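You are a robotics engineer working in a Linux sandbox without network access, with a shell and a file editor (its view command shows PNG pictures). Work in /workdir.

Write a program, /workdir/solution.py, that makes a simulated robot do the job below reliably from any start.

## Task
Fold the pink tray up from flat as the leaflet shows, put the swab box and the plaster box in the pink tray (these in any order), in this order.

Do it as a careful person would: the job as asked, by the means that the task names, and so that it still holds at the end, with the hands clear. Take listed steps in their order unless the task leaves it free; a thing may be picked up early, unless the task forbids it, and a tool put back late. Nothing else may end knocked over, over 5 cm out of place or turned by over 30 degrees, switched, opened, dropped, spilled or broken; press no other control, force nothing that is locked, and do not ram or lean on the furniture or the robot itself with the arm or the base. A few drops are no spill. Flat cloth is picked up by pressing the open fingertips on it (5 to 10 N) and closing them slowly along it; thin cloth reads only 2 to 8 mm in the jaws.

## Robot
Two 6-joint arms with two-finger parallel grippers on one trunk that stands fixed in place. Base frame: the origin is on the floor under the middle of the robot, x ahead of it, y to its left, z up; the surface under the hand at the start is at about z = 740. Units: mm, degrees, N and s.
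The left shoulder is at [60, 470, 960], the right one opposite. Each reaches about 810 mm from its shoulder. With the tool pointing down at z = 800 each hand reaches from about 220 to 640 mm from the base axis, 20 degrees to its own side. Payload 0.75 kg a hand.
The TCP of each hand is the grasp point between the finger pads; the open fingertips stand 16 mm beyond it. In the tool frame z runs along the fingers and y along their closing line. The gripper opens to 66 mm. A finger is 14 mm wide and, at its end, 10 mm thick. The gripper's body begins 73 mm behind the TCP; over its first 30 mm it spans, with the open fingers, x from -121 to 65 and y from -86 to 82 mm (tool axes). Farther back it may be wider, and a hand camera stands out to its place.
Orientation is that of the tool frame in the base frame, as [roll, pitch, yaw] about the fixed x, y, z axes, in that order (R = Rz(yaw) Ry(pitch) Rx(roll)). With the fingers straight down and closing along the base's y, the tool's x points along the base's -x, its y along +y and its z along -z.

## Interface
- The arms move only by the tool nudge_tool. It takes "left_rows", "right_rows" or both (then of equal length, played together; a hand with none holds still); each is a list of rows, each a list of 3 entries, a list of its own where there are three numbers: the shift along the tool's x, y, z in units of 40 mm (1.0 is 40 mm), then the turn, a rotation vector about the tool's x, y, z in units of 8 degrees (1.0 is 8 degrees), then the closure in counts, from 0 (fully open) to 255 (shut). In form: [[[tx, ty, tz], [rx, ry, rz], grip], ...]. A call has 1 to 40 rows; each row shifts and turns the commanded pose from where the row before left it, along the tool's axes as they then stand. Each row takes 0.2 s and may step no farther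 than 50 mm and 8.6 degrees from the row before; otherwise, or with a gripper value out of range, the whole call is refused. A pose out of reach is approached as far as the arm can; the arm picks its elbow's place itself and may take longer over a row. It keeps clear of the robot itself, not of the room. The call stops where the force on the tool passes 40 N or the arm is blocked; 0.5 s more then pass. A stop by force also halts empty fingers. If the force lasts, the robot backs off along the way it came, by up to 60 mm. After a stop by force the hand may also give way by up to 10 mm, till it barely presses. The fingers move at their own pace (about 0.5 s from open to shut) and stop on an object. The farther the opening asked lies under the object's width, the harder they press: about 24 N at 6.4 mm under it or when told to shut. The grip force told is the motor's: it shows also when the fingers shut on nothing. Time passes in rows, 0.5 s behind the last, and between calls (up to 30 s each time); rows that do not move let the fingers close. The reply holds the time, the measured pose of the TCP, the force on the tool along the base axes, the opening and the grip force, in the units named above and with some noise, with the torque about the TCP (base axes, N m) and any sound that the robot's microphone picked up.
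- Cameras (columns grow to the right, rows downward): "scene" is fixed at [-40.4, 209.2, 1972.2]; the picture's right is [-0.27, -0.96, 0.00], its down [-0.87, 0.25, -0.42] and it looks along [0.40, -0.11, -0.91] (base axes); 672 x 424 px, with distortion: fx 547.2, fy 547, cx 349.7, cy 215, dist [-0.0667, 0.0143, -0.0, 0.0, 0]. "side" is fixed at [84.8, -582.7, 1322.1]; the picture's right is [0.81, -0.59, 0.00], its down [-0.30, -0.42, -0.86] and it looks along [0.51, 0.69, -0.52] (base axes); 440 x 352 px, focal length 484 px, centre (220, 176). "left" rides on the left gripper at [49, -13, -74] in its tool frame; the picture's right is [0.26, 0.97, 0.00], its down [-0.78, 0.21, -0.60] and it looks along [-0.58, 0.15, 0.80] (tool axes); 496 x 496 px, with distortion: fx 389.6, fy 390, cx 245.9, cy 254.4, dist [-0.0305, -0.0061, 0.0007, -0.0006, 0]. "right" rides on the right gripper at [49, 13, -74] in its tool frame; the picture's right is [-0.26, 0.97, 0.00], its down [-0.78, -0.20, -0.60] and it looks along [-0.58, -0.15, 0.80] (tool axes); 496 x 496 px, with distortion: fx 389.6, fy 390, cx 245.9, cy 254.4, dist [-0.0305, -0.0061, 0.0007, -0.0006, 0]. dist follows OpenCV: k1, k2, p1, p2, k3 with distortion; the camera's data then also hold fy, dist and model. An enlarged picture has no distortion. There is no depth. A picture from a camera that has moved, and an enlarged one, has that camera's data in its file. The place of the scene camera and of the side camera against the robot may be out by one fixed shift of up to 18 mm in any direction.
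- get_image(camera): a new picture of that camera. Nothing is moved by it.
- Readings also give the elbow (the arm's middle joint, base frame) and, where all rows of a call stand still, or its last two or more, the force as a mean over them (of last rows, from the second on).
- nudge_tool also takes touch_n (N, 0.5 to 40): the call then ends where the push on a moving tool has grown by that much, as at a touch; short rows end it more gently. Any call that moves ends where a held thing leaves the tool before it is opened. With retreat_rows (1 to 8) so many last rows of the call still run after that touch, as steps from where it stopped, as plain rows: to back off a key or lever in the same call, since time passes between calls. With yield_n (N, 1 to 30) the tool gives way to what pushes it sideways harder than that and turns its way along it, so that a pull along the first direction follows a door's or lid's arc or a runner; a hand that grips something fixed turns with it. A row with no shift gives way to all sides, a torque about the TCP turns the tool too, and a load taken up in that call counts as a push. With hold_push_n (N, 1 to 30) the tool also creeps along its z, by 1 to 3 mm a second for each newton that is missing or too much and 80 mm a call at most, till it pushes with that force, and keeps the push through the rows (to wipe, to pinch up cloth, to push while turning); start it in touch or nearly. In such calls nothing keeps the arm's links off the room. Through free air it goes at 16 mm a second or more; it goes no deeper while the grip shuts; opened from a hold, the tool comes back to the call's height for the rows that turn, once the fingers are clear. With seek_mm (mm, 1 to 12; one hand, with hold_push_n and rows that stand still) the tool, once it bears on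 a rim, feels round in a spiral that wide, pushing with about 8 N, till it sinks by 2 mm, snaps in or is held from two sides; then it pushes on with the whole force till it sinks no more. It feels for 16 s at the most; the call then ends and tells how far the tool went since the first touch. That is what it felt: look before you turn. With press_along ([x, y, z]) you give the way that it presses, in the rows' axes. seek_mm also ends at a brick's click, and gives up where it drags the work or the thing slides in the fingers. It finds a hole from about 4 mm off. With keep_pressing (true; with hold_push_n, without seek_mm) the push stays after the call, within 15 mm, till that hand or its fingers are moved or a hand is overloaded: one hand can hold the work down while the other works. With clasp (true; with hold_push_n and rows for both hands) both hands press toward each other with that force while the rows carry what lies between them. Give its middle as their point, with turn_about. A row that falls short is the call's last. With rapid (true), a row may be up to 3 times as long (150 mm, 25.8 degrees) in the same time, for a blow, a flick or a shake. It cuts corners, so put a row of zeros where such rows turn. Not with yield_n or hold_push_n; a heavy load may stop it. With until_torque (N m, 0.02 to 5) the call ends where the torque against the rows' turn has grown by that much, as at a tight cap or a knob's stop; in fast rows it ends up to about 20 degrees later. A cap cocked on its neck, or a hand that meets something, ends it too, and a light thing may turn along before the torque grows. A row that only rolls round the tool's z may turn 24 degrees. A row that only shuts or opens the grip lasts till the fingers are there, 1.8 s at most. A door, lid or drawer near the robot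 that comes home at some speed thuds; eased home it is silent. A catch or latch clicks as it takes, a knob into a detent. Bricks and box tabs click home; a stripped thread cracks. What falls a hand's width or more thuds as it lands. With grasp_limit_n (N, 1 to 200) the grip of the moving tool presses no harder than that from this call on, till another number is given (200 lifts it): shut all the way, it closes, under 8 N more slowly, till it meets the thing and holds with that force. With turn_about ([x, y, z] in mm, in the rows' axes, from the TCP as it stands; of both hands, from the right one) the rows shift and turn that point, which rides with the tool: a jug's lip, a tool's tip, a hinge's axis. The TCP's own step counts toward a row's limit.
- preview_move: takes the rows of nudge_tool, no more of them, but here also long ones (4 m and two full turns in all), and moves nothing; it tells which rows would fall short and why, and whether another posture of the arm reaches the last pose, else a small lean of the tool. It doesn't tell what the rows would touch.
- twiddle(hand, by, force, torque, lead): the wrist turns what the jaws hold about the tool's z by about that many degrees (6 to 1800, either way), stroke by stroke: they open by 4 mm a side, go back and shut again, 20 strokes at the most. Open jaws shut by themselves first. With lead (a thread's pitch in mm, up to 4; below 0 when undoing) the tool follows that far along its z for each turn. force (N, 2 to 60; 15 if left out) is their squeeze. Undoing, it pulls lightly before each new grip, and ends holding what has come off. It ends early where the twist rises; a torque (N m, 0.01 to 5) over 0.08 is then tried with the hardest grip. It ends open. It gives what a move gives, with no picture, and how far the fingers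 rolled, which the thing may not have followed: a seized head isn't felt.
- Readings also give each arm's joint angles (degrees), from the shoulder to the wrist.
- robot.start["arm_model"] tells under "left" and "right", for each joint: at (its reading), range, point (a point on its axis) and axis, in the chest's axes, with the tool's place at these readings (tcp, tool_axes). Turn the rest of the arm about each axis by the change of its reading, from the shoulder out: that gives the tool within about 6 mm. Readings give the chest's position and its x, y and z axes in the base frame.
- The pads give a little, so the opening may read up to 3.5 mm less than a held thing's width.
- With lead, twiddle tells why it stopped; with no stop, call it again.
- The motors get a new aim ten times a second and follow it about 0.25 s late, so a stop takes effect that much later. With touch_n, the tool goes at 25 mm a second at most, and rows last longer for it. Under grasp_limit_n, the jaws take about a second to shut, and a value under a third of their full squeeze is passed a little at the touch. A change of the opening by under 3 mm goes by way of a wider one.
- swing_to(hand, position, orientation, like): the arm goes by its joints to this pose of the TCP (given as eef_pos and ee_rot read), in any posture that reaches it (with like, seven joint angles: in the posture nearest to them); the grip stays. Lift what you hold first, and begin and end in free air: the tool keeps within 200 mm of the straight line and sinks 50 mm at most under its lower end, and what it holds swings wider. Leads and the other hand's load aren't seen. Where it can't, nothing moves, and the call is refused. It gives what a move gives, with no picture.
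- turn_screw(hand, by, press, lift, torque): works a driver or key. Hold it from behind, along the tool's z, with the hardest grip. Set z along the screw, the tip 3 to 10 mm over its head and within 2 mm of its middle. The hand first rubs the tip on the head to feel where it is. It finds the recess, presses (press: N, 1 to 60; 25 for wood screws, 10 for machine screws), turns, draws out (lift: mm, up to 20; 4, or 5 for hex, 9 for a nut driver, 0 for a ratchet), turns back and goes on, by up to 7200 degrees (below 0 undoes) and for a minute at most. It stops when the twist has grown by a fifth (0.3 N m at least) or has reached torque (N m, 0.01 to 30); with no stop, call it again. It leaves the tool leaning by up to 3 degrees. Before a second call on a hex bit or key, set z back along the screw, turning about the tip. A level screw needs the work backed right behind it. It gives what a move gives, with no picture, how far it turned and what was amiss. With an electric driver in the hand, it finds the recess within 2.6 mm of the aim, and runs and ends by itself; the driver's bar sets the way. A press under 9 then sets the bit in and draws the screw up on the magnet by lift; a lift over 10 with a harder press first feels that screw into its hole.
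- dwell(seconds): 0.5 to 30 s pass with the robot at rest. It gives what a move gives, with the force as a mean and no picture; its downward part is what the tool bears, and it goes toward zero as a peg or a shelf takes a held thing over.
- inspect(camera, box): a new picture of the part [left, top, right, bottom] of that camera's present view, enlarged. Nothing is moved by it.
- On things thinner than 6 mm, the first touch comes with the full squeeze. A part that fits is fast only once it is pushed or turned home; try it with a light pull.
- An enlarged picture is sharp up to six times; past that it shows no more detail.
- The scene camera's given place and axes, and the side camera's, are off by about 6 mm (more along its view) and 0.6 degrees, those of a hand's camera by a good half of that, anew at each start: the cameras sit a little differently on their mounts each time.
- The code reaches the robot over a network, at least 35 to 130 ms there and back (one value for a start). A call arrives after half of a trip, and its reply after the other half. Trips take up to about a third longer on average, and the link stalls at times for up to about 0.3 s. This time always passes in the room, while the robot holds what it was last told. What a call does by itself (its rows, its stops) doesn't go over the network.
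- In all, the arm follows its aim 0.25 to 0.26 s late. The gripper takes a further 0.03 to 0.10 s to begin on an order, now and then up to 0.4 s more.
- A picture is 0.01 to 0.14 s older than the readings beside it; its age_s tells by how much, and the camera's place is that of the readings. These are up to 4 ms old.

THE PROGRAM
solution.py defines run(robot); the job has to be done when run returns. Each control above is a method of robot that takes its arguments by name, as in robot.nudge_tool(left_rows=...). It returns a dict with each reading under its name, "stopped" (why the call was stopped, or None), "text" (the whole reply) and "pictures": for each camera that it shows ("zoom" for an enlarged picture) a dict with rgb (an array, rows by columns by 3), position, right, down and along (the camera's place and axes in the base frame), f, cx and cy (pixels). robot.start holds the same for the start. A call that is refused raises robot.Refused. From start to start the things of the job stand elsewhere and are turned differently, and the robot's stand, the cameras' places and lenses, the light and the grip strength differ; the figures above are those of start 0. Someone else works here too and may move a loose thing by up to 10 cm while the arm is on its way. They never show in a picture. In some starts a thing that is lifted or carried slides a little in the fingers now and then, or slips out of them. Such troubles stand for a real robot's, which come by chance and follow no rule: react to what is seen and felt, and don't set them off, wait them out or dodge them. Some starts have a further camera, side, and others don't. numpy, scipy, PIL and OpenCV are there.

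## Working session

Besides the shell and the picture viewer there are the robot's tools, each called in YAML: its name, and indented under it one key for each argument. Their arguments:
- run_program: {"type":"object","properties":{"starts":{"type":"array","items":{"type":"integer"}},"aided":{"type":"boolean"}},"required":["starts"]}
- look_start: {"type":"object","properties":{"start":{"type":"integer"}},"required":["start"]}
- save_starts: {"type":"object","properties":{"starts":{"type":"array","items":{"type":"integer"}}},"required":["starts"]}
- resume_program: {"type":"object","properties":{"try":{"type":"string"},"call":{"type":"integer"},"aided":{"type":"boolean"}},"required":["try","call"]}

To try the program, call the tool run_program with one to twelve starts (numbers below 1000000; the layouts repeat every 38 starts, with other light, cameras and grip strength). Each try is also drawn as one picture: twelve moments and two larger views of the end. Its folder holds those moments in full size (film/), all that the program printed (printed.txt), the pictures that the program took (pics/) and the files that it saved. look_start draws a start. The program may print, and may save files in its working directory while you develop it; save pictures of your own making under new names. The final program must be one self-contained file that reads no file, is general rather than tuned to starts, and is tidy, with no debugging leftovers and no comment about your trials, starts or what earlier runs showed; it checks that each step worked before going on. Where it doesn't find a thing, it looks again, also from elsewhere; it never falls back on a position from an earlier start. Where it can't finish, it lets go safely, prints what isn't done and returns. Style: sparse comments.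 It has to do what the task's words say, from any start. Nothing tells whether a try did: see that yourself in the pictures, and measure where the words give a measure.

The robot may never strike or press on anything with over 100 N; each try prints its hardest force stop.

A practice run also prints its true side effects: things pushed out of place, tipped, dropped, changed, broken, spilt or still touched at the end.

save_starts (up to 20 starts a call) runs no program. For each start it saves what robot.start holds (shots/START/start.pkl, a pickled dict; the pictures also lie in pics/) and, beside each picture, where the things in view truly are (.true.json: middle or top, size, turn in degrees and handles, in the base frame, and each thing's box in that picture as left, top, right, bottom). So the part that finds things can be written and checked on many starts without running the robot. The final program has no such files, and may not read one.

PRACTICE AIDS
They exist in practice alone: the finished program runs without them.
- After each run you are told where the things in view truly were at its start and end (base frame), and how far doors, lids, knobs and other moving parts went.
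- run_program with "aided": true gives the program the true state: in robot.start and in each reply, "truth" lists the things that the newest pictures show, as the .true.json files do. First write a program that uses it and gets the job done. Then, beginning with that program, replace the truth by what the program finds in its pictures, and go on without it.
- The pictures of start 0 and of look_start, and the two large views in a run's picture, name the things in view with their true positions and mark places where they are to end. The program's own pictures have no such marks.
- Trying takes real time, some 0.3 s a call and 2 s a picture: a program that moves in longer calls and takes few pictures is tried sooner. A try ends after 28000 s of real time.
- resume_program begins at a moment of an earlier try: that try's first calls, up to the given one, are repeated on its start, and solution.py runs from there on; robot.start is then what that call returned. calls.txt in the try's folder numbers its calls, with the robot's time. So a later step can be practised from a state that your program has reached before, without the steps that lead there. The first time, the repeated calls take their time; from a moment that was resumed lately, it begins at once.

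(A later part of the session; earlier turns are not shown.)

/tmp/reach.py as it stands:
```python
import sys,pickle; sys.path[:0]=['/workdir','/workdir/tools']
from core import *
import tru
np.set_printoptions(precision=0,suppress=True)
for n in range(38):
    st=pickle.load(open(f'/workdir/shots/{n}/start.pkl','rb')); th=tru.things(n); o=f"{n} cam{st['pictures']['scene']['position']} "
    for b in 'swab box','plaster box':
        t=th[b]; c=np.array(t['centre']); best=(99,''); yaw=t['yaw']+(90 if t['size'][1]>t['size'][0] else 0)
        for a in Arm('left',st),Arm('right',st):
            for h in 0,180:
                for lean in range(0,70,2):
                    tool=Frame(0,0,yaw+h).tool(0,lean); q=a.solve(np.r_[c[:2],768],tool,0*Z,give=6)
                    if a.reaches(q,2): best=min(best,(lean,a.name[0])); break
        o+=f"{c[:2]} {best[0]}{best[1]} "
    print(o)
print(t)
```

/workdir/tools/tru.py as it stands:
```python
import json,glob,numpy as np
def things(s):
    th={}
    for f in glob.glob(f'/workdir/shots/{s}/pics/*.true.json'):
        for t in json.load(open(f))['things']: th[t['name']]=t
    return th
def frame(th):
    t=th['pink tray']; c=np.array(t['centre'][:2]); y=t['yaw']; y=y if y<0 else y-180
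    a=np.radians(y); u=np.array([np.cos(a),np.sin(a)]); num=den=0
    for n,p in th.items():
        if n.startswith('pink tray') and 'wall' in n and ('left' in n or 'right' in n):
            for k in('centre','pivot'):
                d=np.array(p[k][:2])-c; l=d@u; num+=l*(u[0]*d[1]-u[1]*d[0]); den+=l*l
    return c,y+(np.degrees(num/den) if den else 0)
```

```bash
cd /workdir && sed -n 340,670p src/c_work.py; cat spy.py; cat tools/build.sh
```

```text
        top = Frame(seen)(0, 0, box[5]) - 8 * unit(Frame(goal).origin - Frame(box).origin)
        arm.line(top + 25 * Z, at=corner(tool), opening=0, rows=4)
        arm.line(top + 5 * Z, at=corner(tool), step=6)
        self.move()
        self.press([arm], 7, box[5])
        self.slide([arm], box, goal, 7)

    def grasp_poses(self, box, way, lean, slot):
        box_frame, tray, height = Frame(box), Frame(self.eyes.tray), box[5] - GRIP_DEPTH
        return ((box_frame(0, 0, height), box_frame.tool(90 * way, 0, lean * way)),
                (tray(slot, 0, height + CARD), tray.tool(-90, 0, -lean)))

    def lower(self, arm, point, tool, short=GRIP_DEPTH + 3):
        arm.line(point + 12 * Z, tool, step=8)
        arm.line(point, step=4)
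        arm.wait(1)
        self.move()
        if arm.point()[2] > point[2] + short:
            raise Trouble('something is in the way below the hand')

    def pack(self, name, arm, *grasp):
        box = self.eyes.boxes[name]
        point, tool = self.grasp_poses(box, *grasp)[0]
        take, put = self.grasp_poses(self.hover(arm, name, point + GRIP_DEPTH * Z, tool), *grasp)
        arm.line(take[0] + (GRIP_DEPTH + 14) * Z, take[1], step=8)
        self.move()
        self.lower(arm, *take, 8)
        arm.line(opening=24)
        arm.wait(4)
        self.move()
        if arm.width < 31:
            raise Trouble(f'the fingers missed the {name}')
        try:
            arm.line(take[0] + CARRY * Z, step=9)
            self.move()
            arm.swing(put[0] + CARRY * Z, put[1])
            arm.wait(1)
            self.move()
            self.lower(arm, *put)
        except Trouble:
            arm.forget()
            if arm.width > 31:
                arm.rise(take[0][2] - TABLE + CARRY, 8)
                arm.swing(take[0] + CARRY * Z, take[1])
                self.lower(arm, *take)
            raise
        arm.line(opening=arm.width + 8)
        arm.wait(3)
        arm.rise(max(80, box[5] + 25), 7)
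        self.move()


# ---------------------------------------------------------------- the job

# Room on the table for the flat blank and the fingers: least u, most u and most v, on the lifting arm's side.
WORK_ROOM = np.array([(-152, 152, 117), (-228, 228, 68), (-5, 48, 143)])
EASY = 52
SHIFTS = np.array(sorted(itertools.product(range(-200, 201, 10), repeat=2), key=np.linalg.norm)[3:])


class Job:
    def __init__(self, robot):
        self.body = Body(robot)
        self.eyes = Eyes(self.body)
        self.hands = Hands(self.body, self.eyes)
        self.to_do = ['folding the tray'] + [f'packing the {name}' for name in BOXES]
        self.failures = []

    def attempt(self, stroke, *arguments):
        """Gives the trouble that ended a stroke early, if any."""
        try:
            stroke(*arguments)
        except Trouble as trouble:
            print(f'{stroke.__name__}: {trouble}')
            self.hands.let_go()
            return trouble

    def distrust(self, arm, tool):
        """A way of handling a box costs more each time that it has failed."""
        return 12 * sum(arm is other and np.abs(tool - tried).max() < .3 for other, tried in self.failures)

    def look_round(self):
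        self.eyes.follow_tray()
        self.eyes.survey()

    def choose_bench(self):
        """The place for the folding: within both arms' reach and clear of the things on either side."""
        offset = np.mean([arm.errors[12:14] for arm in self.body.arms], 0)
        band = MAP[np.abs(MAP[:, 0, 0] - offset[0] - BENCH_X - 30) < 110]
        crowd = np.minimum(self.eyes.cluttered(band + 50 * Z).sum(0), 6)

        def cost(y):
            return crowd @ np.exp((200 - np.abs(band[0, :, 1] - offset[1] - y)) / 35) + (y / 40) ** 2

        y = min(np.r_[-85:-19:5, 20:91:5], key=cost)
        self.bench, self.lifter = np.r_[offset + [BENCH_X, y], -90], self.body.on(-y)

    def room(self, box, tray):
        u, v = Frame(tray, self.lifter.side).local(footprint(box)).T[:2, :, None]
        return np.max([WORK_ROOM[:, 0] - u, u - WORK_ROOM[:, 1], np.abs(v) - WORK_ROOM[:, 2]], 0).min()

    def taken(self, points, name):
        """Which points lie in the other box or in the tray's walls."""
        other = next(box for key, box in self.eyes.boxes.items() if key != name)
        hit = (np.abs(Frame(other).local(points)[:, :2]) < other[3:5] / 2).all(1)
        if self.eyes.tray[3:].max() < 45:
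            return hit
        reach = np.abs(Frame(self.eyes.tray).local(points)[:, :2])
        return hit | ((reach < [HALF_LENGTH + 4, HALF_WIDTH + 6]).all(1) & (reach > [INSIDE - 1, HALF_WIDTH - 3]).any(1))

    def slides(self, name, good):
        """Free places that are good and that a box can slide to, nearest first."""
        box = self.eyes.boxes[name]

        def blocked(box):
            points = footprint(box, 4)
            return (self.taken(points, name) | self.eyes.cluttered(points)).sum()

        for shift in SHIFTS:
            goal = box + np.r_[shift, np.zeros(4)]
            path = np.linspace(box, goal, int(np.linalg.norm(shift) / 15) + 2)
            if not blocked(goal) and max(map(blocked, path)) <= blocked(box) and good(goal):
                yield goal

    def crowds_holder(self, arm, point, tool):
        holder = self.hands.other(arm)
        tray = Frame(self.eyes.tray, holder.side)
        held = holder.outline(tray(*ASIDE[:2], 0), tray.tool(*ASIDE[2:]))
        return np.linalg.norm(held - arm.outline(point, tool)[:, None], axis=2).min() < 75

    def shift_box(self, name, good):
        box, ways = self.eyes.boxes[name], []
        on_blank = self.eyes.tray[3:].max() < 45 and self.room(box, self.eyes.tray) < -4
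        for goal in itertools.islice(self.slides(name, good), 6):
            tops = [Frame(place)(0, 0, box[5]) for place in (box, goal)]
            for arm, bearing, heading in itertools.product(self.body.arms, range(-90, 91, 45), range(-120, 121, 30)):
                way = arm.shoulder - tops[0]
                frame = Frame([0, 0, np.degrees(np.arctan2(way[1], way[0])) + bearing])
                for lean in range(6, 47, 5):
                    tool = frame.tool(heading - bearing, lean)
                    if all(arm.reaches(arm.solve(top, tool, give=0), 5) for top in tops):
                        cost = lean + (abs(heading) + abs(bearing)) / 20 + np.linalg.norm(goal - box) / 4
                        cost += sum(self.eyes.risk(top, tool) for top in tops) + self.distrust(arm, tool)
                        if not (on_blank and any(self.crowds_holder(arm, top, tool) for top in tops)):
                            ways.append((cost, arm, tool, goal))
                        break
        if ways:
            _, arm, tool, goal = min(ways, key=lambda way: way[0])
            if self.attempt(self.hands.slide_box, name, arm, tool, goal, on_blank):
                self.failures.append((arm, tool))
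            self.look_round()
        return bool(ways)

    def clear_room(self, tray, margin=0):
        for _ in range(8):
            in_way = [name for name, box in self.eyes.boxes.items() if self.room(box, tray) < margin]
            if not any(self.shift_box(name, lambda box: self.room(box, tray) > margin + wish)
                       for wish in (10, 4) for name in in_way):
                return

    def bring_to_bench(self):
        for _ in range(8):
            self.clear_room(self.bench, 4)
            miss = self.eyes.tray[:3] - self.bench
            if -5 < miss[0] < 8 and abs(miss[1]) < 15 and abs(miss[2]) < 4 and self.eyes.touches[self.lifter]:
                return
            self.attempt(self.hands.drag, self.bench)
            self.look_round()
        raise Trouble('the blank does not stay where it can be folded')

    def stroke(self, stroke, *arguments, scans=(), peek=None):
        """Clears the room for a stroke on the tray, makes it and sees what came of it."""
        if (np.abs(self.eyes.tray[:3] - self.bench) > [38, 35, 10]).any() or self.eyes.tray[0] < self.bench[0] - 9:
            self.bring_to_bench()
        if self.eyes.tray[WALLS[1]] < 45:
            self.clear_room(self.eyes.tray.copy(), -3)
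        trouble, slant = self.attempt(stroke, *arguments), None
        if peek:
            arm, spot, heading = peek
            tray = Frame(self.eyes.tray, arm.side)
            self.eyes.aside(self.hands.other(arm))
            slant = self.eyes.peek(arm, tray(*spot), tray.tool(heading))
        self.eyes.follow_tray(scans, slant)
        if trouble:
            self.eyes.survey()
        if isinstance(trouble, OutOfReach):
            self.bring_to_bench()

    def raise_wall(self, end):
        hinge, ears = WALLS[end], [EARS[end, side] for side in SIGNS]
        scans = [(hinge, np.arange(0, 101, 5))]
        peek = self.hands.other(self.lifter), (90, 60 * end, 0), -15
        preloads = itertools.cycle((4, 6, 3, 8, 5, 1) if end > 0 else (12, 10, 13, 8, 11, 6))
        for _ in range(10):
            if self.eyes.tray[hinge] < 19:
                self.stroke(self.hands.lift_wall, self.lifter, end, next(preloads), scans=scans, peek=peek)
                continue
            self.stroke(self.hands.fold_wall, self.lifter, end, peek=peek,
                        scans=scans + [(ears, [(a, a) for a in range(-48, 1, 4)])])
            if self.eyes.tray[hinge] > 82:
                return
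        raise Trouble('a long wall does not stay up')

    def tuck_ear(self, side, end):
        hinge, over = EARS[end, side], 170
        for _ in range(5):
            angle = self.eyes.tray[hinge]
            if angle > 78:
                return
            over = min(over + (90 - angle) * (angle > 50), 184)
            self.stroke(self.hands.fold_ear, self.body.on(side), end, over, scans=[(hinge, np.arange(-40, 131, 6))])
        raise Trouble('an ear does not stay in')

    def close_side(self, side):
        arm, hinges, clicks = self.body.on(side), FLAPS[side], self.body.clicks
        ears = [EARS[end, side] for end in SIGNS]
        look = dict(scans=[(hinges, FLAP_STATES)], peek=(arm, (140, 0, 0), 90))
        preloads = itertools.cycle((9, 7, 11, 5, 13))
        presses = [(86, 0, 14), (84, 30, 18), (84, -30, 18), (82, 0, 24), (88, 0, 24)]
        for _ in range(12):
            angles, clicked = self.eyes.tray[hinges], self.body.clicks >= clicks + 2
            closed = angles[0] > 76
            if closed and (clicked or not presses):
                self.eyes.tray[hinges + ears] = *FLAP_STATES[-1], 90, 90
                self.eyes.locked += hinges + ears
                return None if clicked else print('The tabs of one side were not heard to click home.')
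            if closed:
                self.stroke(self.hands.seat_tabs, arm, *presses.pop(0), scans=look['scans'])
            elif angles[2] > 28:
                self.stroke(self.hands.close_flap, arm, **look)
            elif flap_edge(angles)[1] < 14:
                self.stroke(self.hands.lift_flap, arm, next(preloads), **look)
            else:
                self.stroke(self.hands.roll_flap, arm, **look)
        raise Trouble('a side does not close')

    def fold(self):
        self.eyes.park()
        self.eyes.find_tray()
        self.eyes.gauge()
        for arm in self.body.arms:
            any(self.eyes.calibrate(arm, False) for _ in range(2))
        self.eyes.survey()
        self.choose_bench()
        for arm in self.body.arms:
            for _ in range(3):
                self.bring_to_bench()
                if self.eyes.calibrate(arm, True):
                    break
            else:
                raise Trouble(f'the {arm.name} camera does not make out the blank')
        self.bench[0] = BENCH_X + np.mean([arm.errors[12] for arm in self.body.arms])
        self.bring_to_bench()
        for end in SIGNS:
            self.raise_wall(end)
        for side, end in itertools.product((1, -1), repeat=2):
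            self.tuck_ear(side, end)
        for _ in range(3):
            self.stroke(self.hands.straighten, self.lifter)
            if min(self.eyes.tray[list(WALLS.values())]) > 78:
                break
        for side in self.lifter.side, -self.lifter.side:
            self.close_side(side)

    def stowed(self, name):
        box = self.eyes.boxes[name]
        return box[5] != ON_RIM[2] and self.eyes.within(footprint(box), 8).all()

    def slots(self, name):
        """Where along the tray a box and the fingers round it have room."""
        other = next(key for key in BOXES if key != name)
        if not self.stowed(other):
            return [-38, 38]
        u = Frame(self.eyes.tray).local(footprint(self.eyes.boxes[other]))[:, 0]
        gaps = (-INSIDE, u.min()), (u.max(), INSIDE)
        return [(low + high) / 2 for low, high in gaps if high - low > self.eyes.boxes[name][3] + 24]

    def grasps(self, name, box):
        """Ways to take a box and set it into the tray, each with its cost."""
        fingers = Frame(box).world(np.array(list(itertools.product((-47, -40, -33, 33, 40, 47), (-11, 11), [0]))))
        if box[5] < ON_RIM[2] and self.taken(fingers, name).any():
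            return
        for arm, way, slot in itertools.product(self.body.arms, SIGNS, self.slots(name)):
            for lean in range(0, 36, 5):
                poses = self.hands.grasp_poses(box, way, lean, slot)
                joints = [arm.solve(*pose, give=7) for pose in poses]
                if all(arm.reaches(q, 2) for q in joints):
                    tilts = [np.linalg.norm(turn_of(arm.pose(q)[1].T @ tool)) for q, (_, tool) in zip(joints, poses)]
                    cost = lean + 3 * sum(tilts) + self.eyes.risk(*poses[0]) + 12 * (slot * arm.side < 0)
                    yield cost + self.distrust(arm, poses[0][1]), arm, way, lean, slot

    def pack(self):
        self.look_round()
        for _ in range(12):
            outside = [name for name in BOXES if not self.stowed(name)]
            self.to_do = [f'packing the {name}' for name in outside]
            if not outside:
                return
            names = outside if self.slots(outside[0]) else [name for name in BOXES if name not in outside]
            ways = [(cost, name, *way) for name in names for cost, *way in self.grasps(name, self.eyes.boxes[name])]
            best = min(ways, key=lambda way: way[0], default=[np.inf])
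            if best[0] > EASY and any(self.shift_box(name, lambda box: any(
                    way[0] < EASY - 8 for way in self.grasps(name, box))) for name in names):
                continue
            if not ways:
                break
            _, name, arm, *grasp = best
            if self.attempt(self.hands.pack, name, arm, *grasp):
                self.eyes.fallen.add(name)
                self.failures.append((arm, self.hands.grasp_poses(self.eyes.boxes[name], *grasp)[0][1]))
            self.look_round()
        raise Trouble('a box cannot be brought into the tray')


def run(robot):
    job = Job(robot)
    try:
        job.fold()
        job.to_do.pop(0)
        job.pack()
        print('The tray is folded and holds both boxes.')
    except Trouble as trouble:
        print(f'Stopped because {trouble}. Not done: {", ".join(job.to_do)}.')
        try:
            job.hands.let_go()
        except Trouble as trouble:
            print(f'At the end {trouble}.')
"""practice harness: log.txt (one line per stroke/look) and calls.log (one line per move)"""
import sys,time,pickle
import numpy as np
N='front wall,back wall,left front ear,right front ear,left back ear,right back ear,left outer wall,left wall top,left inner wall,right outer wall,right wall top,right inner wall'.split(',')
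KEYS=('time','left_','right_','chest','left joints','right joints','stops so far')
def f(a,d=0): return '['+' '.join(f'{x:.{d}f}' for x in np.ravel(a))+']'
class Spy:
    def __init__(s,r): s._r=r; s.n=0; s.start=r.start; s.Refused=r.Refused; s.T={}; s.t=0; s.note(r.start)
    def note(s,r):
        s.now={t['name'].replace('pink tray ','').replace('pink ',''):t for t in r.get('truth',[])}; s.T.update(s.now); s.t=r.get('time',s.t)
    def __getattr__(s,k):
        def g(**kw):
            r=getattr(s._r,k)(**kw); s.n+=1; s.note(r)
            ex=' / '.join(l for l in r['text'].split('\n') if not l.startswith(KEYS))
            if (k=='nudge_tool' and ex) or 'heard' in ex or r['stopped']: print('  TEXT',s.n,ex[:200],r['stopped'])
            return r
        return g
    def pose(s):
        if 'tray' not in s.T: return np.zeros(3)
        t=s.T['tray']; c=np.array(t['centre'][:2]); y=t['yaw']; y=y if y<0 else y-180
        a=np.radians(y); u=np.array([np.cos(a),np.sin(a)]); num=den=0
        for n,p in s.now.items():
            if 'wall' in n and ('left' in n or 'right' in n) and 'pivot' in p and 'tray' in s.now:
                d=np.array(p['pivot'][:2])-c; l=d@u; num+=l*(u[0]*d[1]-u[1]*d[0]); den+=l*l
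        return np.r_[c,y+(np.degrees(num/den) if den else 0)]
    def angles(s): return np.array([s.T.get(n,{}).get('now',0) for n in N])
    def box(s,n):
        t=s.T.get(n); return np.r_[t['centre'],t['yaw']%180,t['tilt']] if t else np.zeros(5)
def wrap(g):
    run,Body,Job,Eyes,Frame=(g[k] for k in('run','Body','Job','Eyes','Frame')); S={}
    def patch(c,name,new):
        old=getattr(c,name); setattr(c,name,lambda *a,**k:new(old,*a,**k))
    def init(old,job,robot): old(job,robot); S['job']=job
    def move(old,body,*h,**k):
        busy=[a for a in body.arms if a.plan]; fr=sys._getframe(2)
        if fr.f_code.co_name=='then': fr=fr.f_back
        try: return old(body,*h,**k)
        finally:
            r=S['r']; T=Frame(S['job'].eyes.tray); A=r.angles()
            if busy:
                S['log'].write(f"{r.n} {fr.f_code.co_name}:{fr.f_lineno} "+' '.join(f"{a.name[0]}{f(T.local(a.point()))} e{f((a.point()-a.point(q=a.aim))@T.axes)} F{f(-a.force@T.axes)} w{a.width:.0f}" for a in busy)+f" | {f(r.pose())} {f(A)}"+''.join(' '+f(r.box(n)) for n in('swab box','plaster box') if n in r.now and S.get('name') in('pack','slide_box'))+'\n')
                S['trace'].append(A)
    def attempt(old,job,stroke,*args):
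        S['trace']=[]; S['name']=stroke.__name__; r=S['r']; n=r.n
        ok=old(job,stroke,*args); tr=np.array(S['trace'] or [r.angles()]); ch=np.flatnonzero(np.ptp(tr,axis=0)>9)
        print(f"{n}-{r.n} t{r.t:.0f} {stroke.__name__}",*[a.name if hasattr(a,'name') else f(a) if np.ndim(a)==1 else '' if np.ndim(a) else a if isinstance(a,str) else f'{a:.0f}' for a in args],'FAILED' if ok else '',' '.join(''.join(w[0] for w in N[i].split()).upper()+f'^{tr[:,i].max():.0f}' for i in ch))
        return ok
    def fit_tray(old,e,*a):
        ok=old(e,*a); r=S['r']; d=e.tray[3:]-r.angles()
        print(f"    see {f(e.tray[:3])} d{f(e.tray[:3]-r.pose(),1)} "+(f"true{f(r.angles())} "+' '.join(f'{i}:{x:+.0f}' for i,x in enumerate(d) if abs(x)>(4 if i>1 else 1.5)) if r.T else f(e.tray[3:]))+f" m{S.get('m',0):.2f}",'' if ok else 'NOMATCH'); return ok
    def match(old,v,*a): S['m']=old(v,*a); S.setdefault('ms',{})[a[0]]=S['m']; return S['m']
    def survey(old,e):
        old(e); r=S['r']; off=(e.tray[:3]-r.pose())[:2]
        print('    boxes',*[f"{f(b)} m{S['ms'][n]:.2f}"+(f" d{f(np.r_[b[:2]-off-r.box(n)[:2],(b[2]-r.box(n)[3]+90)%180-90])} z{r.box(n)[2]:.0f} t{r.box(n)[4]:.0f}" if r.T else '') for n,b in e.boxes.items()])
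    def hover(old,h,arm,name,*a):
        b=old(h,arm,name,*a); print(f"    hover d{f((b-h.eyes.boxes[name])[:3],1)} m{S['m']:.2f}"); return b
    def flap(old,e,arm,a):
        t=old(e,arm,a); i=g['FLAPS'][arm.side]; print(f"    FLAP {S['r'].n} {f(t[i])} true {f(S['r'].angles()[np.array(i)-3])} d{f(t[:2]-e.tray[:2],1)}"); return t
    def bench(old,job): old(job); print('bench',f(job.bench),job.lifter.name,'shift',f(job.eyes.shift))
    import os,re
    m=re.search(r'start(\d+)',os.getcwd()); mode=int(m[1])//38 if m else 0
    def pinch(old,h,arm,tray):
        if mode not in(3,4) or arm.side>0 or S.get('forced'): return old(h,arm,tray)
        S['forced']=1; print('FORCED failure',mode)
        if mode==3: arm.line(tray(88.4,0,16),tray.tool(90),opening=9,rows=6); arm.wait(2); h.move('left the tool')
        arm.line(arm.point(q=arm.aim)-8*tray.axes[:,0]+8*g['Z'],opening=66,rows=3); arm.wait(2); h.move('left the tool'); arm.rise(85); h.move()
    patch(g['Hands'],'pinch_flap',pinch)
    fe=g['fit_errors']
    def fit_errors(arm,sights,touches):
        e=fe(arm,sights,touches); print('  cal',arm.name,len(sights),None if e is None else f"off{f(e[:6],1)} sag{f(e[7:11],2)} bp{f(e[12:15],1)} mp{f(e[15:18],1)}"); return e
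    g['fit_errors']=fit_errors
    for c,n,new in((Job,'__init__',init),(Body,'move',move),(Job,'attempt',attempt),(Eyes,'fit_tray',fit_tray),(g['View'],'match',match),(Eyes,'survey',survey),(g['Hands'],'hover',hover),(Job,'choose_bench',bench),(Eyes,'flap_in_hand',flap)): patch(c,n,new)
    def spied(robot):
        out=sys.stdout; sys.stdout=open('log.txt','w',buffering=1); S.update(r=Spy(robot),log=open('calls.log','w',buffering=1),trace=[]); t=time.time()
        try: run(S['r'])
        finally: print(f"END calls {S['r'].n} t{S['r'].t:.0f} real {time.time()-t:.0f} cpu {time.process_time():.0f} clicks {S['job'].body.clicks}"); sys.stdout=out
    spied.S=S
    return spied
#!/bin/bash
# build.sh -> prog.py ; build.sh dev -> solution.py wraps prog with logging ; build.sh final -> solution.py = prog.py
cd /workdir; (cat src/a_core.py; echo; echo; cat src/b_see.py; echo; echo; cat src/c_work.py) > prog.py
[ "$1" = final ] && cp prog.py solution.py
[ "$1" = dev ] && (cat prog.py; echo; echo "import sys; sys.path.insert(0,'/workdir'); import spy; run=spy.wrap(globals())") > solution.py
true
```

```bash
cd /workdir && ls runs | tail -12 && cat tools/brief.py && python3 tools/brief.py 062 7 | cut -c1-220
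```

```text
060_start7
060_start9
061_start3
061_start9
062_start10
062_start12
062_start15
062_start2
062_start28
062_start29
062_start7
062_start8
"""brief.py RUN [starts] : one compact paragraph per start"""
import sys,glob,re
run=sys.argv[1]
for d in sorted(glob.glob(f'/workdir/runs/{run}_start*'),key=lambda d:int(d.split('start')[1])):
    n=d.split('start')[1]
    if sys.argv[2:] and n not in sys.argv[2:]: continue
    out=[]
    for l in open(d+'/log.txt'):
        l=l.rstrip()
        m=re.match(r'(\d+)-(\d+) t\d+ (\w+) ?(.*)',l)
        if m:
            a=re.sub(r'\[.*?\]| [LR][FB]E\^0','',m[4]).replace('left','L').replace('right','R').replace(' box','').split()
            keep=m[3] in('roll_flap','lift_flap','lift_wall') or 'FAILED' in a
            out.append(f"{m[3]}({' '.join(x for x in a if keep or '^' not in x)})"+(f'@{m[1]}' if 'FAILED' in a or m[3]=='roll_flap' else ''))
        elif 'TEXT' in l:
            m=re.match(r' *TEXT (\d+) (.*)',l); t=m[2]
            out.append(f"<{m[1]} "+('FORCE '+t.split('(')[1][0] if 'passed its limit' in t else t.replace(' None','').replace('heard: ','')[:40])+'>')
        elif l.startswith('bench'): out.append(l.split('shift')[0])
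        elif 'NOMATCH' in l: out.append('NOMATCH')
        elif not l.startswith(' ') and 'cut short' not in l: out.append('{'+l[:130]+'}')
    s=' '.join(out); s=re.sub(r'(fold_ear\(\w -?1 170\) ){4}','ears ',s)
    print(f'## {n}:',s)
## 7: bench [385 -37 -90] right  slide_box(plaster R 0) drag() drag() lift_wall(R -1 12 FW^64) fold_wall(R -1) <154 FORCE l> lift_wall(R 1 4 BW^15) lift_wall(R 1 6 BW^68) fold_wall(R 1) ears straighten(R) lift_flap(R 9 R
```

```bash
cd /workdir && cat tools/sim.py && cat tools/reach.py
```

```text
"""mock robot with drawn pictures and scripted folding: checks code paths, reach and clearances. sim.py N [N..]"""
import sys,os,pickle,runpy; sys.path[:0]=['/workdir','/workdir/tools']
import cv2; cv2.setNumThreads(1)
import prog,spy,tru
from prog import *
from scipy.spatial import cKDTree
def cloud(side):
    B=[((-25,25),(-65-side,65+side),(-103,-73)),((-121,0),(-27,27),(-130,-73)),((30,65),(-25,25),(-100,-70)),((-30,30),(-40,40),(-200,-100)),((-20,20),(-20-side*1.5,20+side*1.5),(-70,-35))]
    return np.concatenate([np.stack(np.meshgrid(*[np.linspace(*r,max(2,int((r[1]-r[0])/12)+1)) for r in b]),-1).reshape(-1,3) for b in B])
CL,CO=cloud(0),cloud(21)
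def gap(P,b,z0=0):
    l=Frame(b).local(P)-[0,0,(b[5]+z0)/2]; return (np.abs(l)-np.r_[b[3:5],b[5]-z0]/2).max(1).min()
class Mock:
    Refused=RuntimeError
    def __init__(s,n):
        s.rng=np.random.default_rng(n); s.start=pickle.load(open(f'/workdir/shots/{n}/start.pkl','rb')); th={}
        for k in(n%38+76,n%38+38,n%38,n): th.update(tru.things(k))
        c,y=tru.frame(th); s.tray=np.r_[c,y,np.zeros(12)]; s.boxes={b:np.r_[th[b]['centre'][:2],th[b]['yaw'],54,86,36] for b in BOXES}
        P=[t['centre'] for k,t in th.items() if 'pack' in k and t['yaw']>0]
        bx,by=th['sale burst']['centre'][:2] if 'sale burst' in th else (max(P,key=lambda p:p[1])[0]+53,max(P,key=lambda p:p[1])[1]+745) if P else (530,325)
        s.obst={'burst':(np.r_[bx,by,0,4,112,137],40,(200,170,20)),'stand':(np.r_[bx,by,0,30,30,20],0,(90,70,30)),'tile':(np.r_[bx-193,by+27,0,5,36,64],0,(200,200,200)),'pack':(np.r_[bx-53,by-795,4,44,184,72],0,(30,30,30))}
        s.foot=bx+143; s.err=s.rng.normal(0,1,3)*[12,12,8]; s.n=0; s.held={}
        s.P={h:Arm(h,s.start).read_pose for h in('left','right')}; s.now=dict(s.P); s.r={k:v for k,v in s.start.items() if k!='pictures'}; s.eff={h:Arm(h,s.start).q for h in s.P}
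        s.mount={h:((s.start['pictures'][h]['position']-s.P[h][0])@s.P[h][1],s.P[h][1].T@np.stack([s.start['pictures'][h][k] for k in('right','down','along')],1)) for h in s.P}
        s.worst={}; s.name=''; s.heard=''
    def truth(s):
        T=[dict(name='pink tray',centre=[*s.tray[:2],741],yaw=s.tray[2],tilt=0)]+[dict(name='pink tray '+n,now=a) for n,a in zip(spy.N,s.tray[3:])]
        return T+[dict(name=n,centre=[*b[:2],758],yaw=b[2],tilt=0) for n,b in s.boxes.items()]
    def near(s,what,d):
        if d<s.worst.get(what,(999,))[0]: s.worst[what]=(d,s.name,s.n)
    def nudge_tool(s,**k):
        if len(k)==1 and s.name and s.rng.random()<.02:
            o='left' if 'right_rows' in k else 'right'; s.P=dict(s.now); s.n+=1; return dict(s.r,stopped=f'stopped in row 1 ({o} hand): the force on the tool passed its limit at 40 N',text='stopped')
        s.n+=1; r=dict(s.r); r['text']=s.heard; s.heard=''; n=max(len(k.get(h+'_rows',[])) for h in s.P); assert 1<=n<=40; r['time']=r['time']+.2*n+.6
        for i in range(n):
            C={}
            for h in s.P:
                sh=np.array([60,470 if h=='left' else -470,960.]); w=r[h+'_width']
                if h+'_rows' in k:
                    t,o,g=k[h+'_rows'][i]; p,R=s.P[h]; assert np.linalg.norm(t)<=1.25 and np.linalg.norm(o)<=1.075; s.P[h]=(p+R@np.array(t)*40,R@turn(np.array(o)*8)); w=66*(1-g/255)
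                    c=joints_for(s.P[h][0]-sh,s.P[h][1]); s.eff[h]=np.clip(s.eff[h],c-PLAY-DRAG,c+PLAY+DRAG)
                p,R=chain(s.eff[h])[2:]; p=p+sh; tip=p+R@corner(R); floor=741.6; T=Frame(s.tray).local(tip); side=1 if T[0]>0 else -1
                if w<3 and abs(abs(T[0])-88)<14 and abs(T[1])<60 and s.tray[FLAPS[side]].sum()>200: floor=788
                for name,b in s.boxes.items():
                    l=Frame(b).local(p+R@TIP)
                    if (abs(l[:2])<b[3:5]/2).all() and h not in s.held:
                        if w<3 and l[2]>15: floor=776
                        elif w<53<r[h+'_width'] and l[2]<30: s.held[h]=name
                if h in s.held:
                    s.boxes[s.held[h]][:3]=*(p+R@TIP)[:2],np.degrees(np.arctan2(R[1,1],R[0,1]))
                    if w>55: del s.held[h]
                    w=max(w,53.5)
                f=max(0,floor-tip[2]); p=p+f*Z; s.now[h]=p,R; r[h+'_width']=w
                r[h+'_eef_pos']=p; r[h+'_ee_rot']=Rotation.from_matrix(R).as_euler('xyz',degrees=True); r[h+'_contact_force']=f*1.6*Z; r[h+'_ft_torque']=0*Z; C[h]=P=p+(CO if w>30 else CL)@R.T
                s.near('plate',np.maximum(P[:,0]-160,P[:,2]-833).min()); s.near('leaflet',((s.foot+(P[:,2]-740)*.727-P[:,0])*.81).min())
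                for o,(b,z0,_) in s.obst.items(): s.near(o,gap(P,b,z0))
                for b in s.boxes.values():
                    if s.name not in('pack','slide_box'): s.near('box',gap(np.r_[P,p+np.array([(x,y*(w/2+8.5+(16-z)*.25),z) for x in(-7,7) for y in SIGNS for z in(16,0,-16)])@R.T],b))
                if s.name in('pack','slide_box') and s.tray[3]>45: s.near('tray',gap(P[:-60],np.r_[s.tray[:3],182,122,48]))
            s.near('hands',cKDTree(C['left']).query(C['right'],distance_upper_bound=80)[0].min())
        r['truth']=s.truth(); s.r=r; return r
    def draw(s,c,size,place):
        im=np.full((*size,3),45,np.uint8); A=np.stack([c[k] for k in('right','down','along')],1)
        def px(P):
            d=(np.array(P,float)-place)@A; o=[]
            for a,b in zip(d,np.roll(d,-1,0)):
                if a[2]>20: o.append(a)
                if (a[2]>20)!=(b[2]>20): o.append(a+(b-a)*(20-a[2])/(b[2]-a[2]))
            d=np.array(o).reshape(-1,3); return np.round((d[:,:2]/d[:,2:]*c['f']+[c['cx'],c['cy']]).clip(-2e4,2e4)*16).astype(np.int32)
        def fill(P,col):
            q=px(P)
            if len(q): cv2.fillPoly(im,[q],col,cv2.LINE_AA,4)
        fill([(s.foot-423,-900,740),(s.foot-423,900,740),(900,900,740),(900,-900,740)],(125,100,66)); fill([(s.foot,-300,740),(s.foot,300,740),(s.foot+193,300,1005),(s.foot+193,-300,1005)],(170,170,170))
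        for b,z0,col in s.obst.values():
            for F in box_shape(b)[0]: fill(np.maximum(F,[-1e3,-1e3,740+z0]),col)
        faces,cuts=tray_shape(s.tray)
        for F in faces: fill(F+.8*Z,(150,107,111))
        for u,v in itertools.product(SIGNS,SIGNS):
            if s.tray[FLAPS[u]].sum()<10: fill(Frame(s.tray).world(np.c_[SLOT*[u,v],[1.6]*5]),(125,100,66))
        for F in cuts:
            if F[0,2]>760:
                q=px(F)
                if len(q): cv2.polylines(im,[q[:len(F)]],False,(80,57,59),1,cv2.LINE_AA,4)
        for (n,b),col in zip(s.boxes.items(),((88,120,92),(165,110,58))):
            for F in box_shape(b)[0]: fill(F,col)
        s.n+=1; return dict(c,rgb=im)
    def get_image(s,camera):
        c={k:v for k,v in s.start['pictures'][camera].items() if k not in('dist','fy')}; size=c['rgb'].shape[:2]; place=c['position']+s.err
        if camera!='scene':
            p,R=s.now[camera]; place=c['position']=p+R@s.mount[camera][0]; c['right'],c['down'],c['along']=(R@s.mount[camera][1]).T
        return dict(text='',stopped=None,truth=s.truth(),pictures={camera:s.draw(c,size,place)})
    def inspect(s,camera,box):
        c={k:v for k,v in s.start['pictures'][camera].items() if k not in('dist','fy')}; H,W=c['rgb'].shape[:2]; k=min(W/(box[2]-box[0]),H/(box[3]-box[1]))
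        c.update(f=c['f']*k,cx=(c['cx']-box[0])*k,cy=(c['cy']-box[1])*k)
        return dict(text='',stopped=None,truth=s.truth(),pictures={'zoom':s.draw(c,(int((box[3]-box[1])*k),int((box[2]-box[0])*k)),c['position']+s.err)})
M=None
def script(name,effect):
    old=getattr(Hands,name)
    def new(h,*a):
        M.name=name; before=h.eyes.tray.copy(); boxes={n:b.copy() for n,b in h.eyes.boxes.items()}
        try: old(h,*a)
        finally: M.name='' if name!='slide_box' else name
        effect(M.tray,before,boxes,*a)
        if name not in('pack','slide_box','drag'): M.tray[0]+=1.2
    new.__name__=name; setattr(Hands,name,new)
def put(a,i,v): a[i]=v
luck=lambda:M.rng.random()<.8
script('drag',lambda t,b,B,goal:put(t,slice(0,3),t[:3]+goal-b[:3]))
script('slide_box',lambda t,b,B,n,arm,tool,goal,*o:put(M.boxes[n],slice(0,2),M.boxes[n][:2]+goal[:2]-B[n][:2]))
script('lift_wall',lambda t,b,B,arm,end,p:luck() and put(t,WALLS[end],33))
script('fold_wall',lambda t,b,B,arm,end:put(t,[WALLS[end],EARS[end,1],EARS[end,-1]],(87,-36,-36)))
script('fold_ear',lambda t,b,B,arm,end,o:put(t,EARS[end,arm.side],90))
script('straighten',lambda *a:0); script('pack',lambda *a:0)
script('lift_flap',lambda t,b,B,arm,p:luck() and put(t,FLAPS[arm.side],(7,14,0)))
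script('roll_flap',lambda t,b,B,arm:put(t,FLAPS[arm.side],(51,45,62)))
script('close_flap',lambda t,b,B,arm:put(t,FLAPS[arm.side],(90,86,94))); script('seat_tabs',lambda *a:setattr(M,'heard','heard: click, click'))
fih=Eyes.flap_in_hand
def fih2(e,arm,a):
    put(M.tray,FLAPS[arm.side],(55,56,11)); return fih(e,arm,a)
Eyes.flap_in_hand=fih2
if __name__=='__main__':
    run=spy.wrap(vars(prog))
    for n in map(int,sys.argv[1:]):
        os.makedirs(f'/tmp/sim/{n}',exist_ok=True); os.chdir(f'/tmp/sim/{n}'); M=Mock(n); run(M); L=open('log.txt').read()
        print(n,*[l[:110] for l in L.split('\n') if l.startswith(('bench','Stopped','END')) or ': ' in l and 'TEXT' not in l],f"slides {L.count('slide_box')} drags {L.count(' drag ')}",*[f'{k} {d:.0f} {w}' for k,(d,w,c) in M.worst.items() if d<{'box':4,'plate':10}.get(k,12)],sep=' | ',flush=True)
"""joint margins of each stroke over the bench area (ideal arm)"""
import sys,pickle; sys.path[:0]=['/workdir']
import prog; from prog import *
class R: start=pickle.load(open('/workdir/shots/0/start.pkl','rb')); Refused=RuntimeError
body=Body(R); eyes=Eyes(body); H=Hands(body,eyes); rec=[]
def add(self,q,opening=None,push=None):
    self.aim=q; self.opening=self.opening if opening is None else opening; self.push=self.push if push is None else np.array(push,float); self.plan.append((q,self.opening,self.push)); rec.append((self.name,q,sys._getframe(2).f_lineno))
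Arm.add=add
def move(*a):
    for a in body.arms:
        a.plan=[]; a.q=a.aim; a.force=-a.push; a.width=max(a.opening,6)
    return True
eyes.flap_in_hand=lambda arm,a:np.r_[eyes.tray[:9],a,a]
body.move=H.move=move
def trial(tray,f):
    eyes.tray=np.array(tray,float)
    for a in body.arms: a.push=0*Z; l=Frame(LEVEL,a.side); a.aim=a.q=a.solve(l(400,285,170),l.tool(-90,4))
    rec.clear()
    try: f(); eyes.park()
    except Trouble: pass
    m=[(min((q-LOWEST).min(),(HIGHEST-q).min()),n[0],np.minimum(q-LOWEST,HIGHEST-q).argmin(),q,l) for n,q,l in rec]
    return min(m,key=lambda t:t[0])
up=[83,83,-30,-30,-20,-20]; ins=[83,83,90,90,90,90]; z6=[0]*6
def S(y):
    L=body.on(-y); d={}
    for e in SIGNS:
        d[f'lift_wall{e}']=(z6+z6,lambda e=e:H.lift_wall(L,e,8)); d[f'fold_wall{e}']=([30,30,0,0,0,0]+z6,lambda e=e:H.fold_wall(L,e,178))
    for s in SIGNS:
        a=body.on(s)
        for e in SIGNS: d[f'ear{s}{e}']=(up+z6,lambda a=a,e=e:H.fold_ear(a,e,175))
        d[f'lift_flap{s}']=(ins+z6,lambda a=a:H.lift_flap(a,9)); d[f'roll{s}']=(ins+[7,12,0]*2,lambda a=a:H.roll_flap(a))
        d[f'open{s}']=(ins+[51,36,67]*2,lambda a=a:H.open_flap(a))
        d[f'seat{s}']=(ins+[90,86,94]*2,lambda a=a:H.seat_tabs(a,86,0,14))
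    d['straighten']=(ins+z6,lambda:H.straighten(L))
    return d
if __name__=='__main__':
    for k in S(1):
        if sys.argv[1:] and not any(k.startswith(w) for w in sys.argv[1:]): continue
        row=[]
        for y in(-120,-70,-10,10,70,140):
            st,f=S(y)[k]
            m=min((trial([x,y,yaw]+st,f)+(x,yaw) for x in(373,420) for yaw in(-98,-82)),key=lambda t:t[0])
            row.append(f'{y}:{m[0]:.0f}'+(f'({m[1]}{m[2]}={m[3][m[2]]:.0f} L{m[4]} x{m[5]} {m[6]})' if m[0]<1.9 else ''))
        print(k,*row)
```

```bash
cd /workdir && grep -n -A60 'lift_flap' runs/062_start7/log.txt | cut -c1-200 | head -80
```

```text
44:234-242 t670 lift_flap right 9  RWT^23 RIW^16
45-    see [400 -43 -89] d[2.3 -14.5 -0.1] true[87 88 88 91 91 91 0 0 0 0 6 1]  m0.98 
46:246-254 t715 lift_flap right 7  ROW^25 RWT^36 RIW^16
47-    see [403 -46 -89] d[2.7 -13.9 -0.5] true[87 88 88 91 91 91 0 0 0 7 14 4]  m0.98 
48-    FLAP 264 [55 59 11] true [59 52 14] d[1.7 -0.9]
49-  TEXT 271 stopped in row 4 (right hand): the force on the tool passed its limit at 40 N (the readings are from after the stop); the commanded pose is now the measured one stopped in row 4 (right h
50-roll_flap: a move was cut short (stopped in row 4 (right hand): the force on the tool passed its limit at 40 N (the readings are from after the stop); the commanded pose is now the measured one)
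51-258-275 t779 roll_flap right FAILED ROW^91 RWT^104 RIW^50
52-    see [403 -46 -89] d[2.7 -13.9 -0.5] true[87 88 88 89 91 89 0 0 0 51 59 25] 3:+5 5:+4 10:+6 11:-6 m0.98 
53-    boxes [542 99 -27 54 86 36] m0.56 d[6 3 -25] z767 t90 [570 -163 -58 54 86 36] m0.96 d[-0 -2 1] z758 t0
54-    FLAP 288 [45 72 11] true [45 59 25] d[3.0 -3.8]
55-  TEXT 294 stopped in row 4 (right hand): the force on the tool passed its limit at 40 N (the readings are from after the stop); the commanded pose is now the measured one stopped in row 4 (right h
56-roll_flap: a move was cut short (stopped in row 4 (right hand): the force on the tool passed its limit at 40 N (the readings are from after the stop); the commanded pose is now the measured one)
57-282-298 t839 roll_flap right FAILED RFE^120 RBE^121 ROW^63 RWT^134 RIW^27
58-    see [406 -43 -88] d[2.8 -13.5 -0.5] true[85 86 88 91 91 92 0 0 0 50 73 -5] 10:-13 11:+16 m0.97 
59-    boxes [541 98 -27 54 86 36] m0.56 d[5 2 -25] z767 t90 [570 -163 -59 54 86 36] m0.97 d[-0 -3 0] z758 t0
60-    FLAP 311 [52 64 11] true [52 73 -0] d[1.8 -4.0]
61-  TEXT 317 stopped in row 4 (right hand): the force on the tool passed its limit at 40 N (the readings are from after the stop); the commanded pose is now the measured one stopped in row 4 (right h
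62-roll_flap: a move was cut short (stopped in row 4 (right hand): the force on the tool passed its limit at 40 N (the readings are from after the stop); the commanded pose is now the measured one)
63-305-321 t899 roll_flap right FAILED RFE^109 RBE^109 ROW^68 RWT^134 RIW^3
64-    see [408 -41 -87] d[3.2 -13.4 -0.7] true[86 86 87 91 91 92 0 0 0 51 76 -11] 10:-18 11:+21 m0.97 
65-    boxes [542 99 -27 54 86 36] m0.56 d[5 2 -25] z767 t90 [570 -163 -58 54 86 36] m0.97 d[-1 -3 1] z758 t0
66-    FLAP 334 [52 61 11] true [53 77 -7] d[1.1 -1.6]
67-  TEXT 341 stopped in row 4 (right hand): the force on the tool passed its limit at 48 N (the readings are from after the stop); the commanded pose is now the measured one stopped in row 4 (right h
68-roll_flap: a move was cut short (stopped in row 4 (right hand): the force on the tool passed its limit at 48 N (the readings are from after the stop); the commanded pose is now the measured one)
69-328-345 t962 roll_flap right FAILED RFE^122 RBE^122 ROW^93 RWT^95 RIW^22
70-    see [408 -39 -86] d[3.2 -13.0 -0.3] true[84 84 87 91 91 92 0 0 0 53 77 4] 5:-18 10:-45 11:+52 m0.98 
71-    boxes [542 99 -27 54 86 36] m0.56 d[5 2 -25] z767 t90 [570 -163 -59 54 86 36] m0.97 d[-1 -3 0] z758 t0
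72-  TEXT 362 heard: click, click None
73-352-365 t1018 close_flap right  ROW^90 RWT^88 RIW^112
74-    see [411 -39 -86] d[3.9 -12.5 0.2] true[85 85 87 90 91 90 1 0 0 89 88 92] 1:+2 3:+5 5:-6 9:-4 11:-37 m0.97 
75:369-377 t1062 lift_flap left 9  LOW^26 LWT^34 LIW^14
76-    see [411 -40 -86] d[4.9 -13.2 0.2] true[85 85 87 90 91 90 7 15 0 89 88 92] 1:+2 m0.98 
77-    FLAP 387 [55 59 11] true [57 62 9] d[2.4 2.2]
78-  TEXT 394 stopped in row 4 (left hand): the held thing left the tool; the commanded pose is now the measured one stopped in row 4 (left hand): the held thing left the tool; the commanded pose is n
79-  TEXT 400 heard: click, click None
80-381-405 t1130 roll_flap left  LOW^91 LWT^101 LIW^108
81-    see [410 -41 -86] d[2.8 -13.7 -0.2] true[86 86 90 90 90 90 89 88 92 89 88 92] 2:-5 m0.98 
82-    see [410 -41 -86] d[2.8 -14.1 -0.3] true[86 86 90 90 90 90 89 88 92 89 88 92]  m0.98 
83-    boxes [542 99 -27 54 86 36] m0.56 d[6 3 -25] z767 t90 [571 -163 -58 54 86 36] m0.97 d[-0 -2 1] z758 t0
84-    hover d[-6.7 -8.6 4.6] m0.49
85-413-422 t1174 pack swab box left 1 0 -38  
86-    see [410 -41 -86] d[2.8 -14.1 -0.3] true[86 86 90 90 90 90 89 88 92 89 88 92]  m0.90 
87-    boxes [406 -3 -67 54 86 36] m0.54 d[5 4 3] z769 t90 [570 -163 -58 54 86 36] m0.98 d[-0 -2 1] z758 t0
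88-    hover d[-1.7 0.6 0.3] m0.99
89-427-436 t1208 pack plaster box right -1 5 43  
90-    see [410 -41 -86] d[2.8 -14.1 -0.3] true[86 86 90 90 90 90 89 88 92 89 88 92]  m0.79 
91-    boxes [409 -10 -75 54 86 36] m0.68 d[7 -3 38] z769 t90 [421 -83 -86 54 86 36] m0.98 d[4 -1 -0] z760 t0
92-The tray is folded and holds both boxes.
93-END calls 441 t1212 real 1677 cpu 96 clicks 4
```

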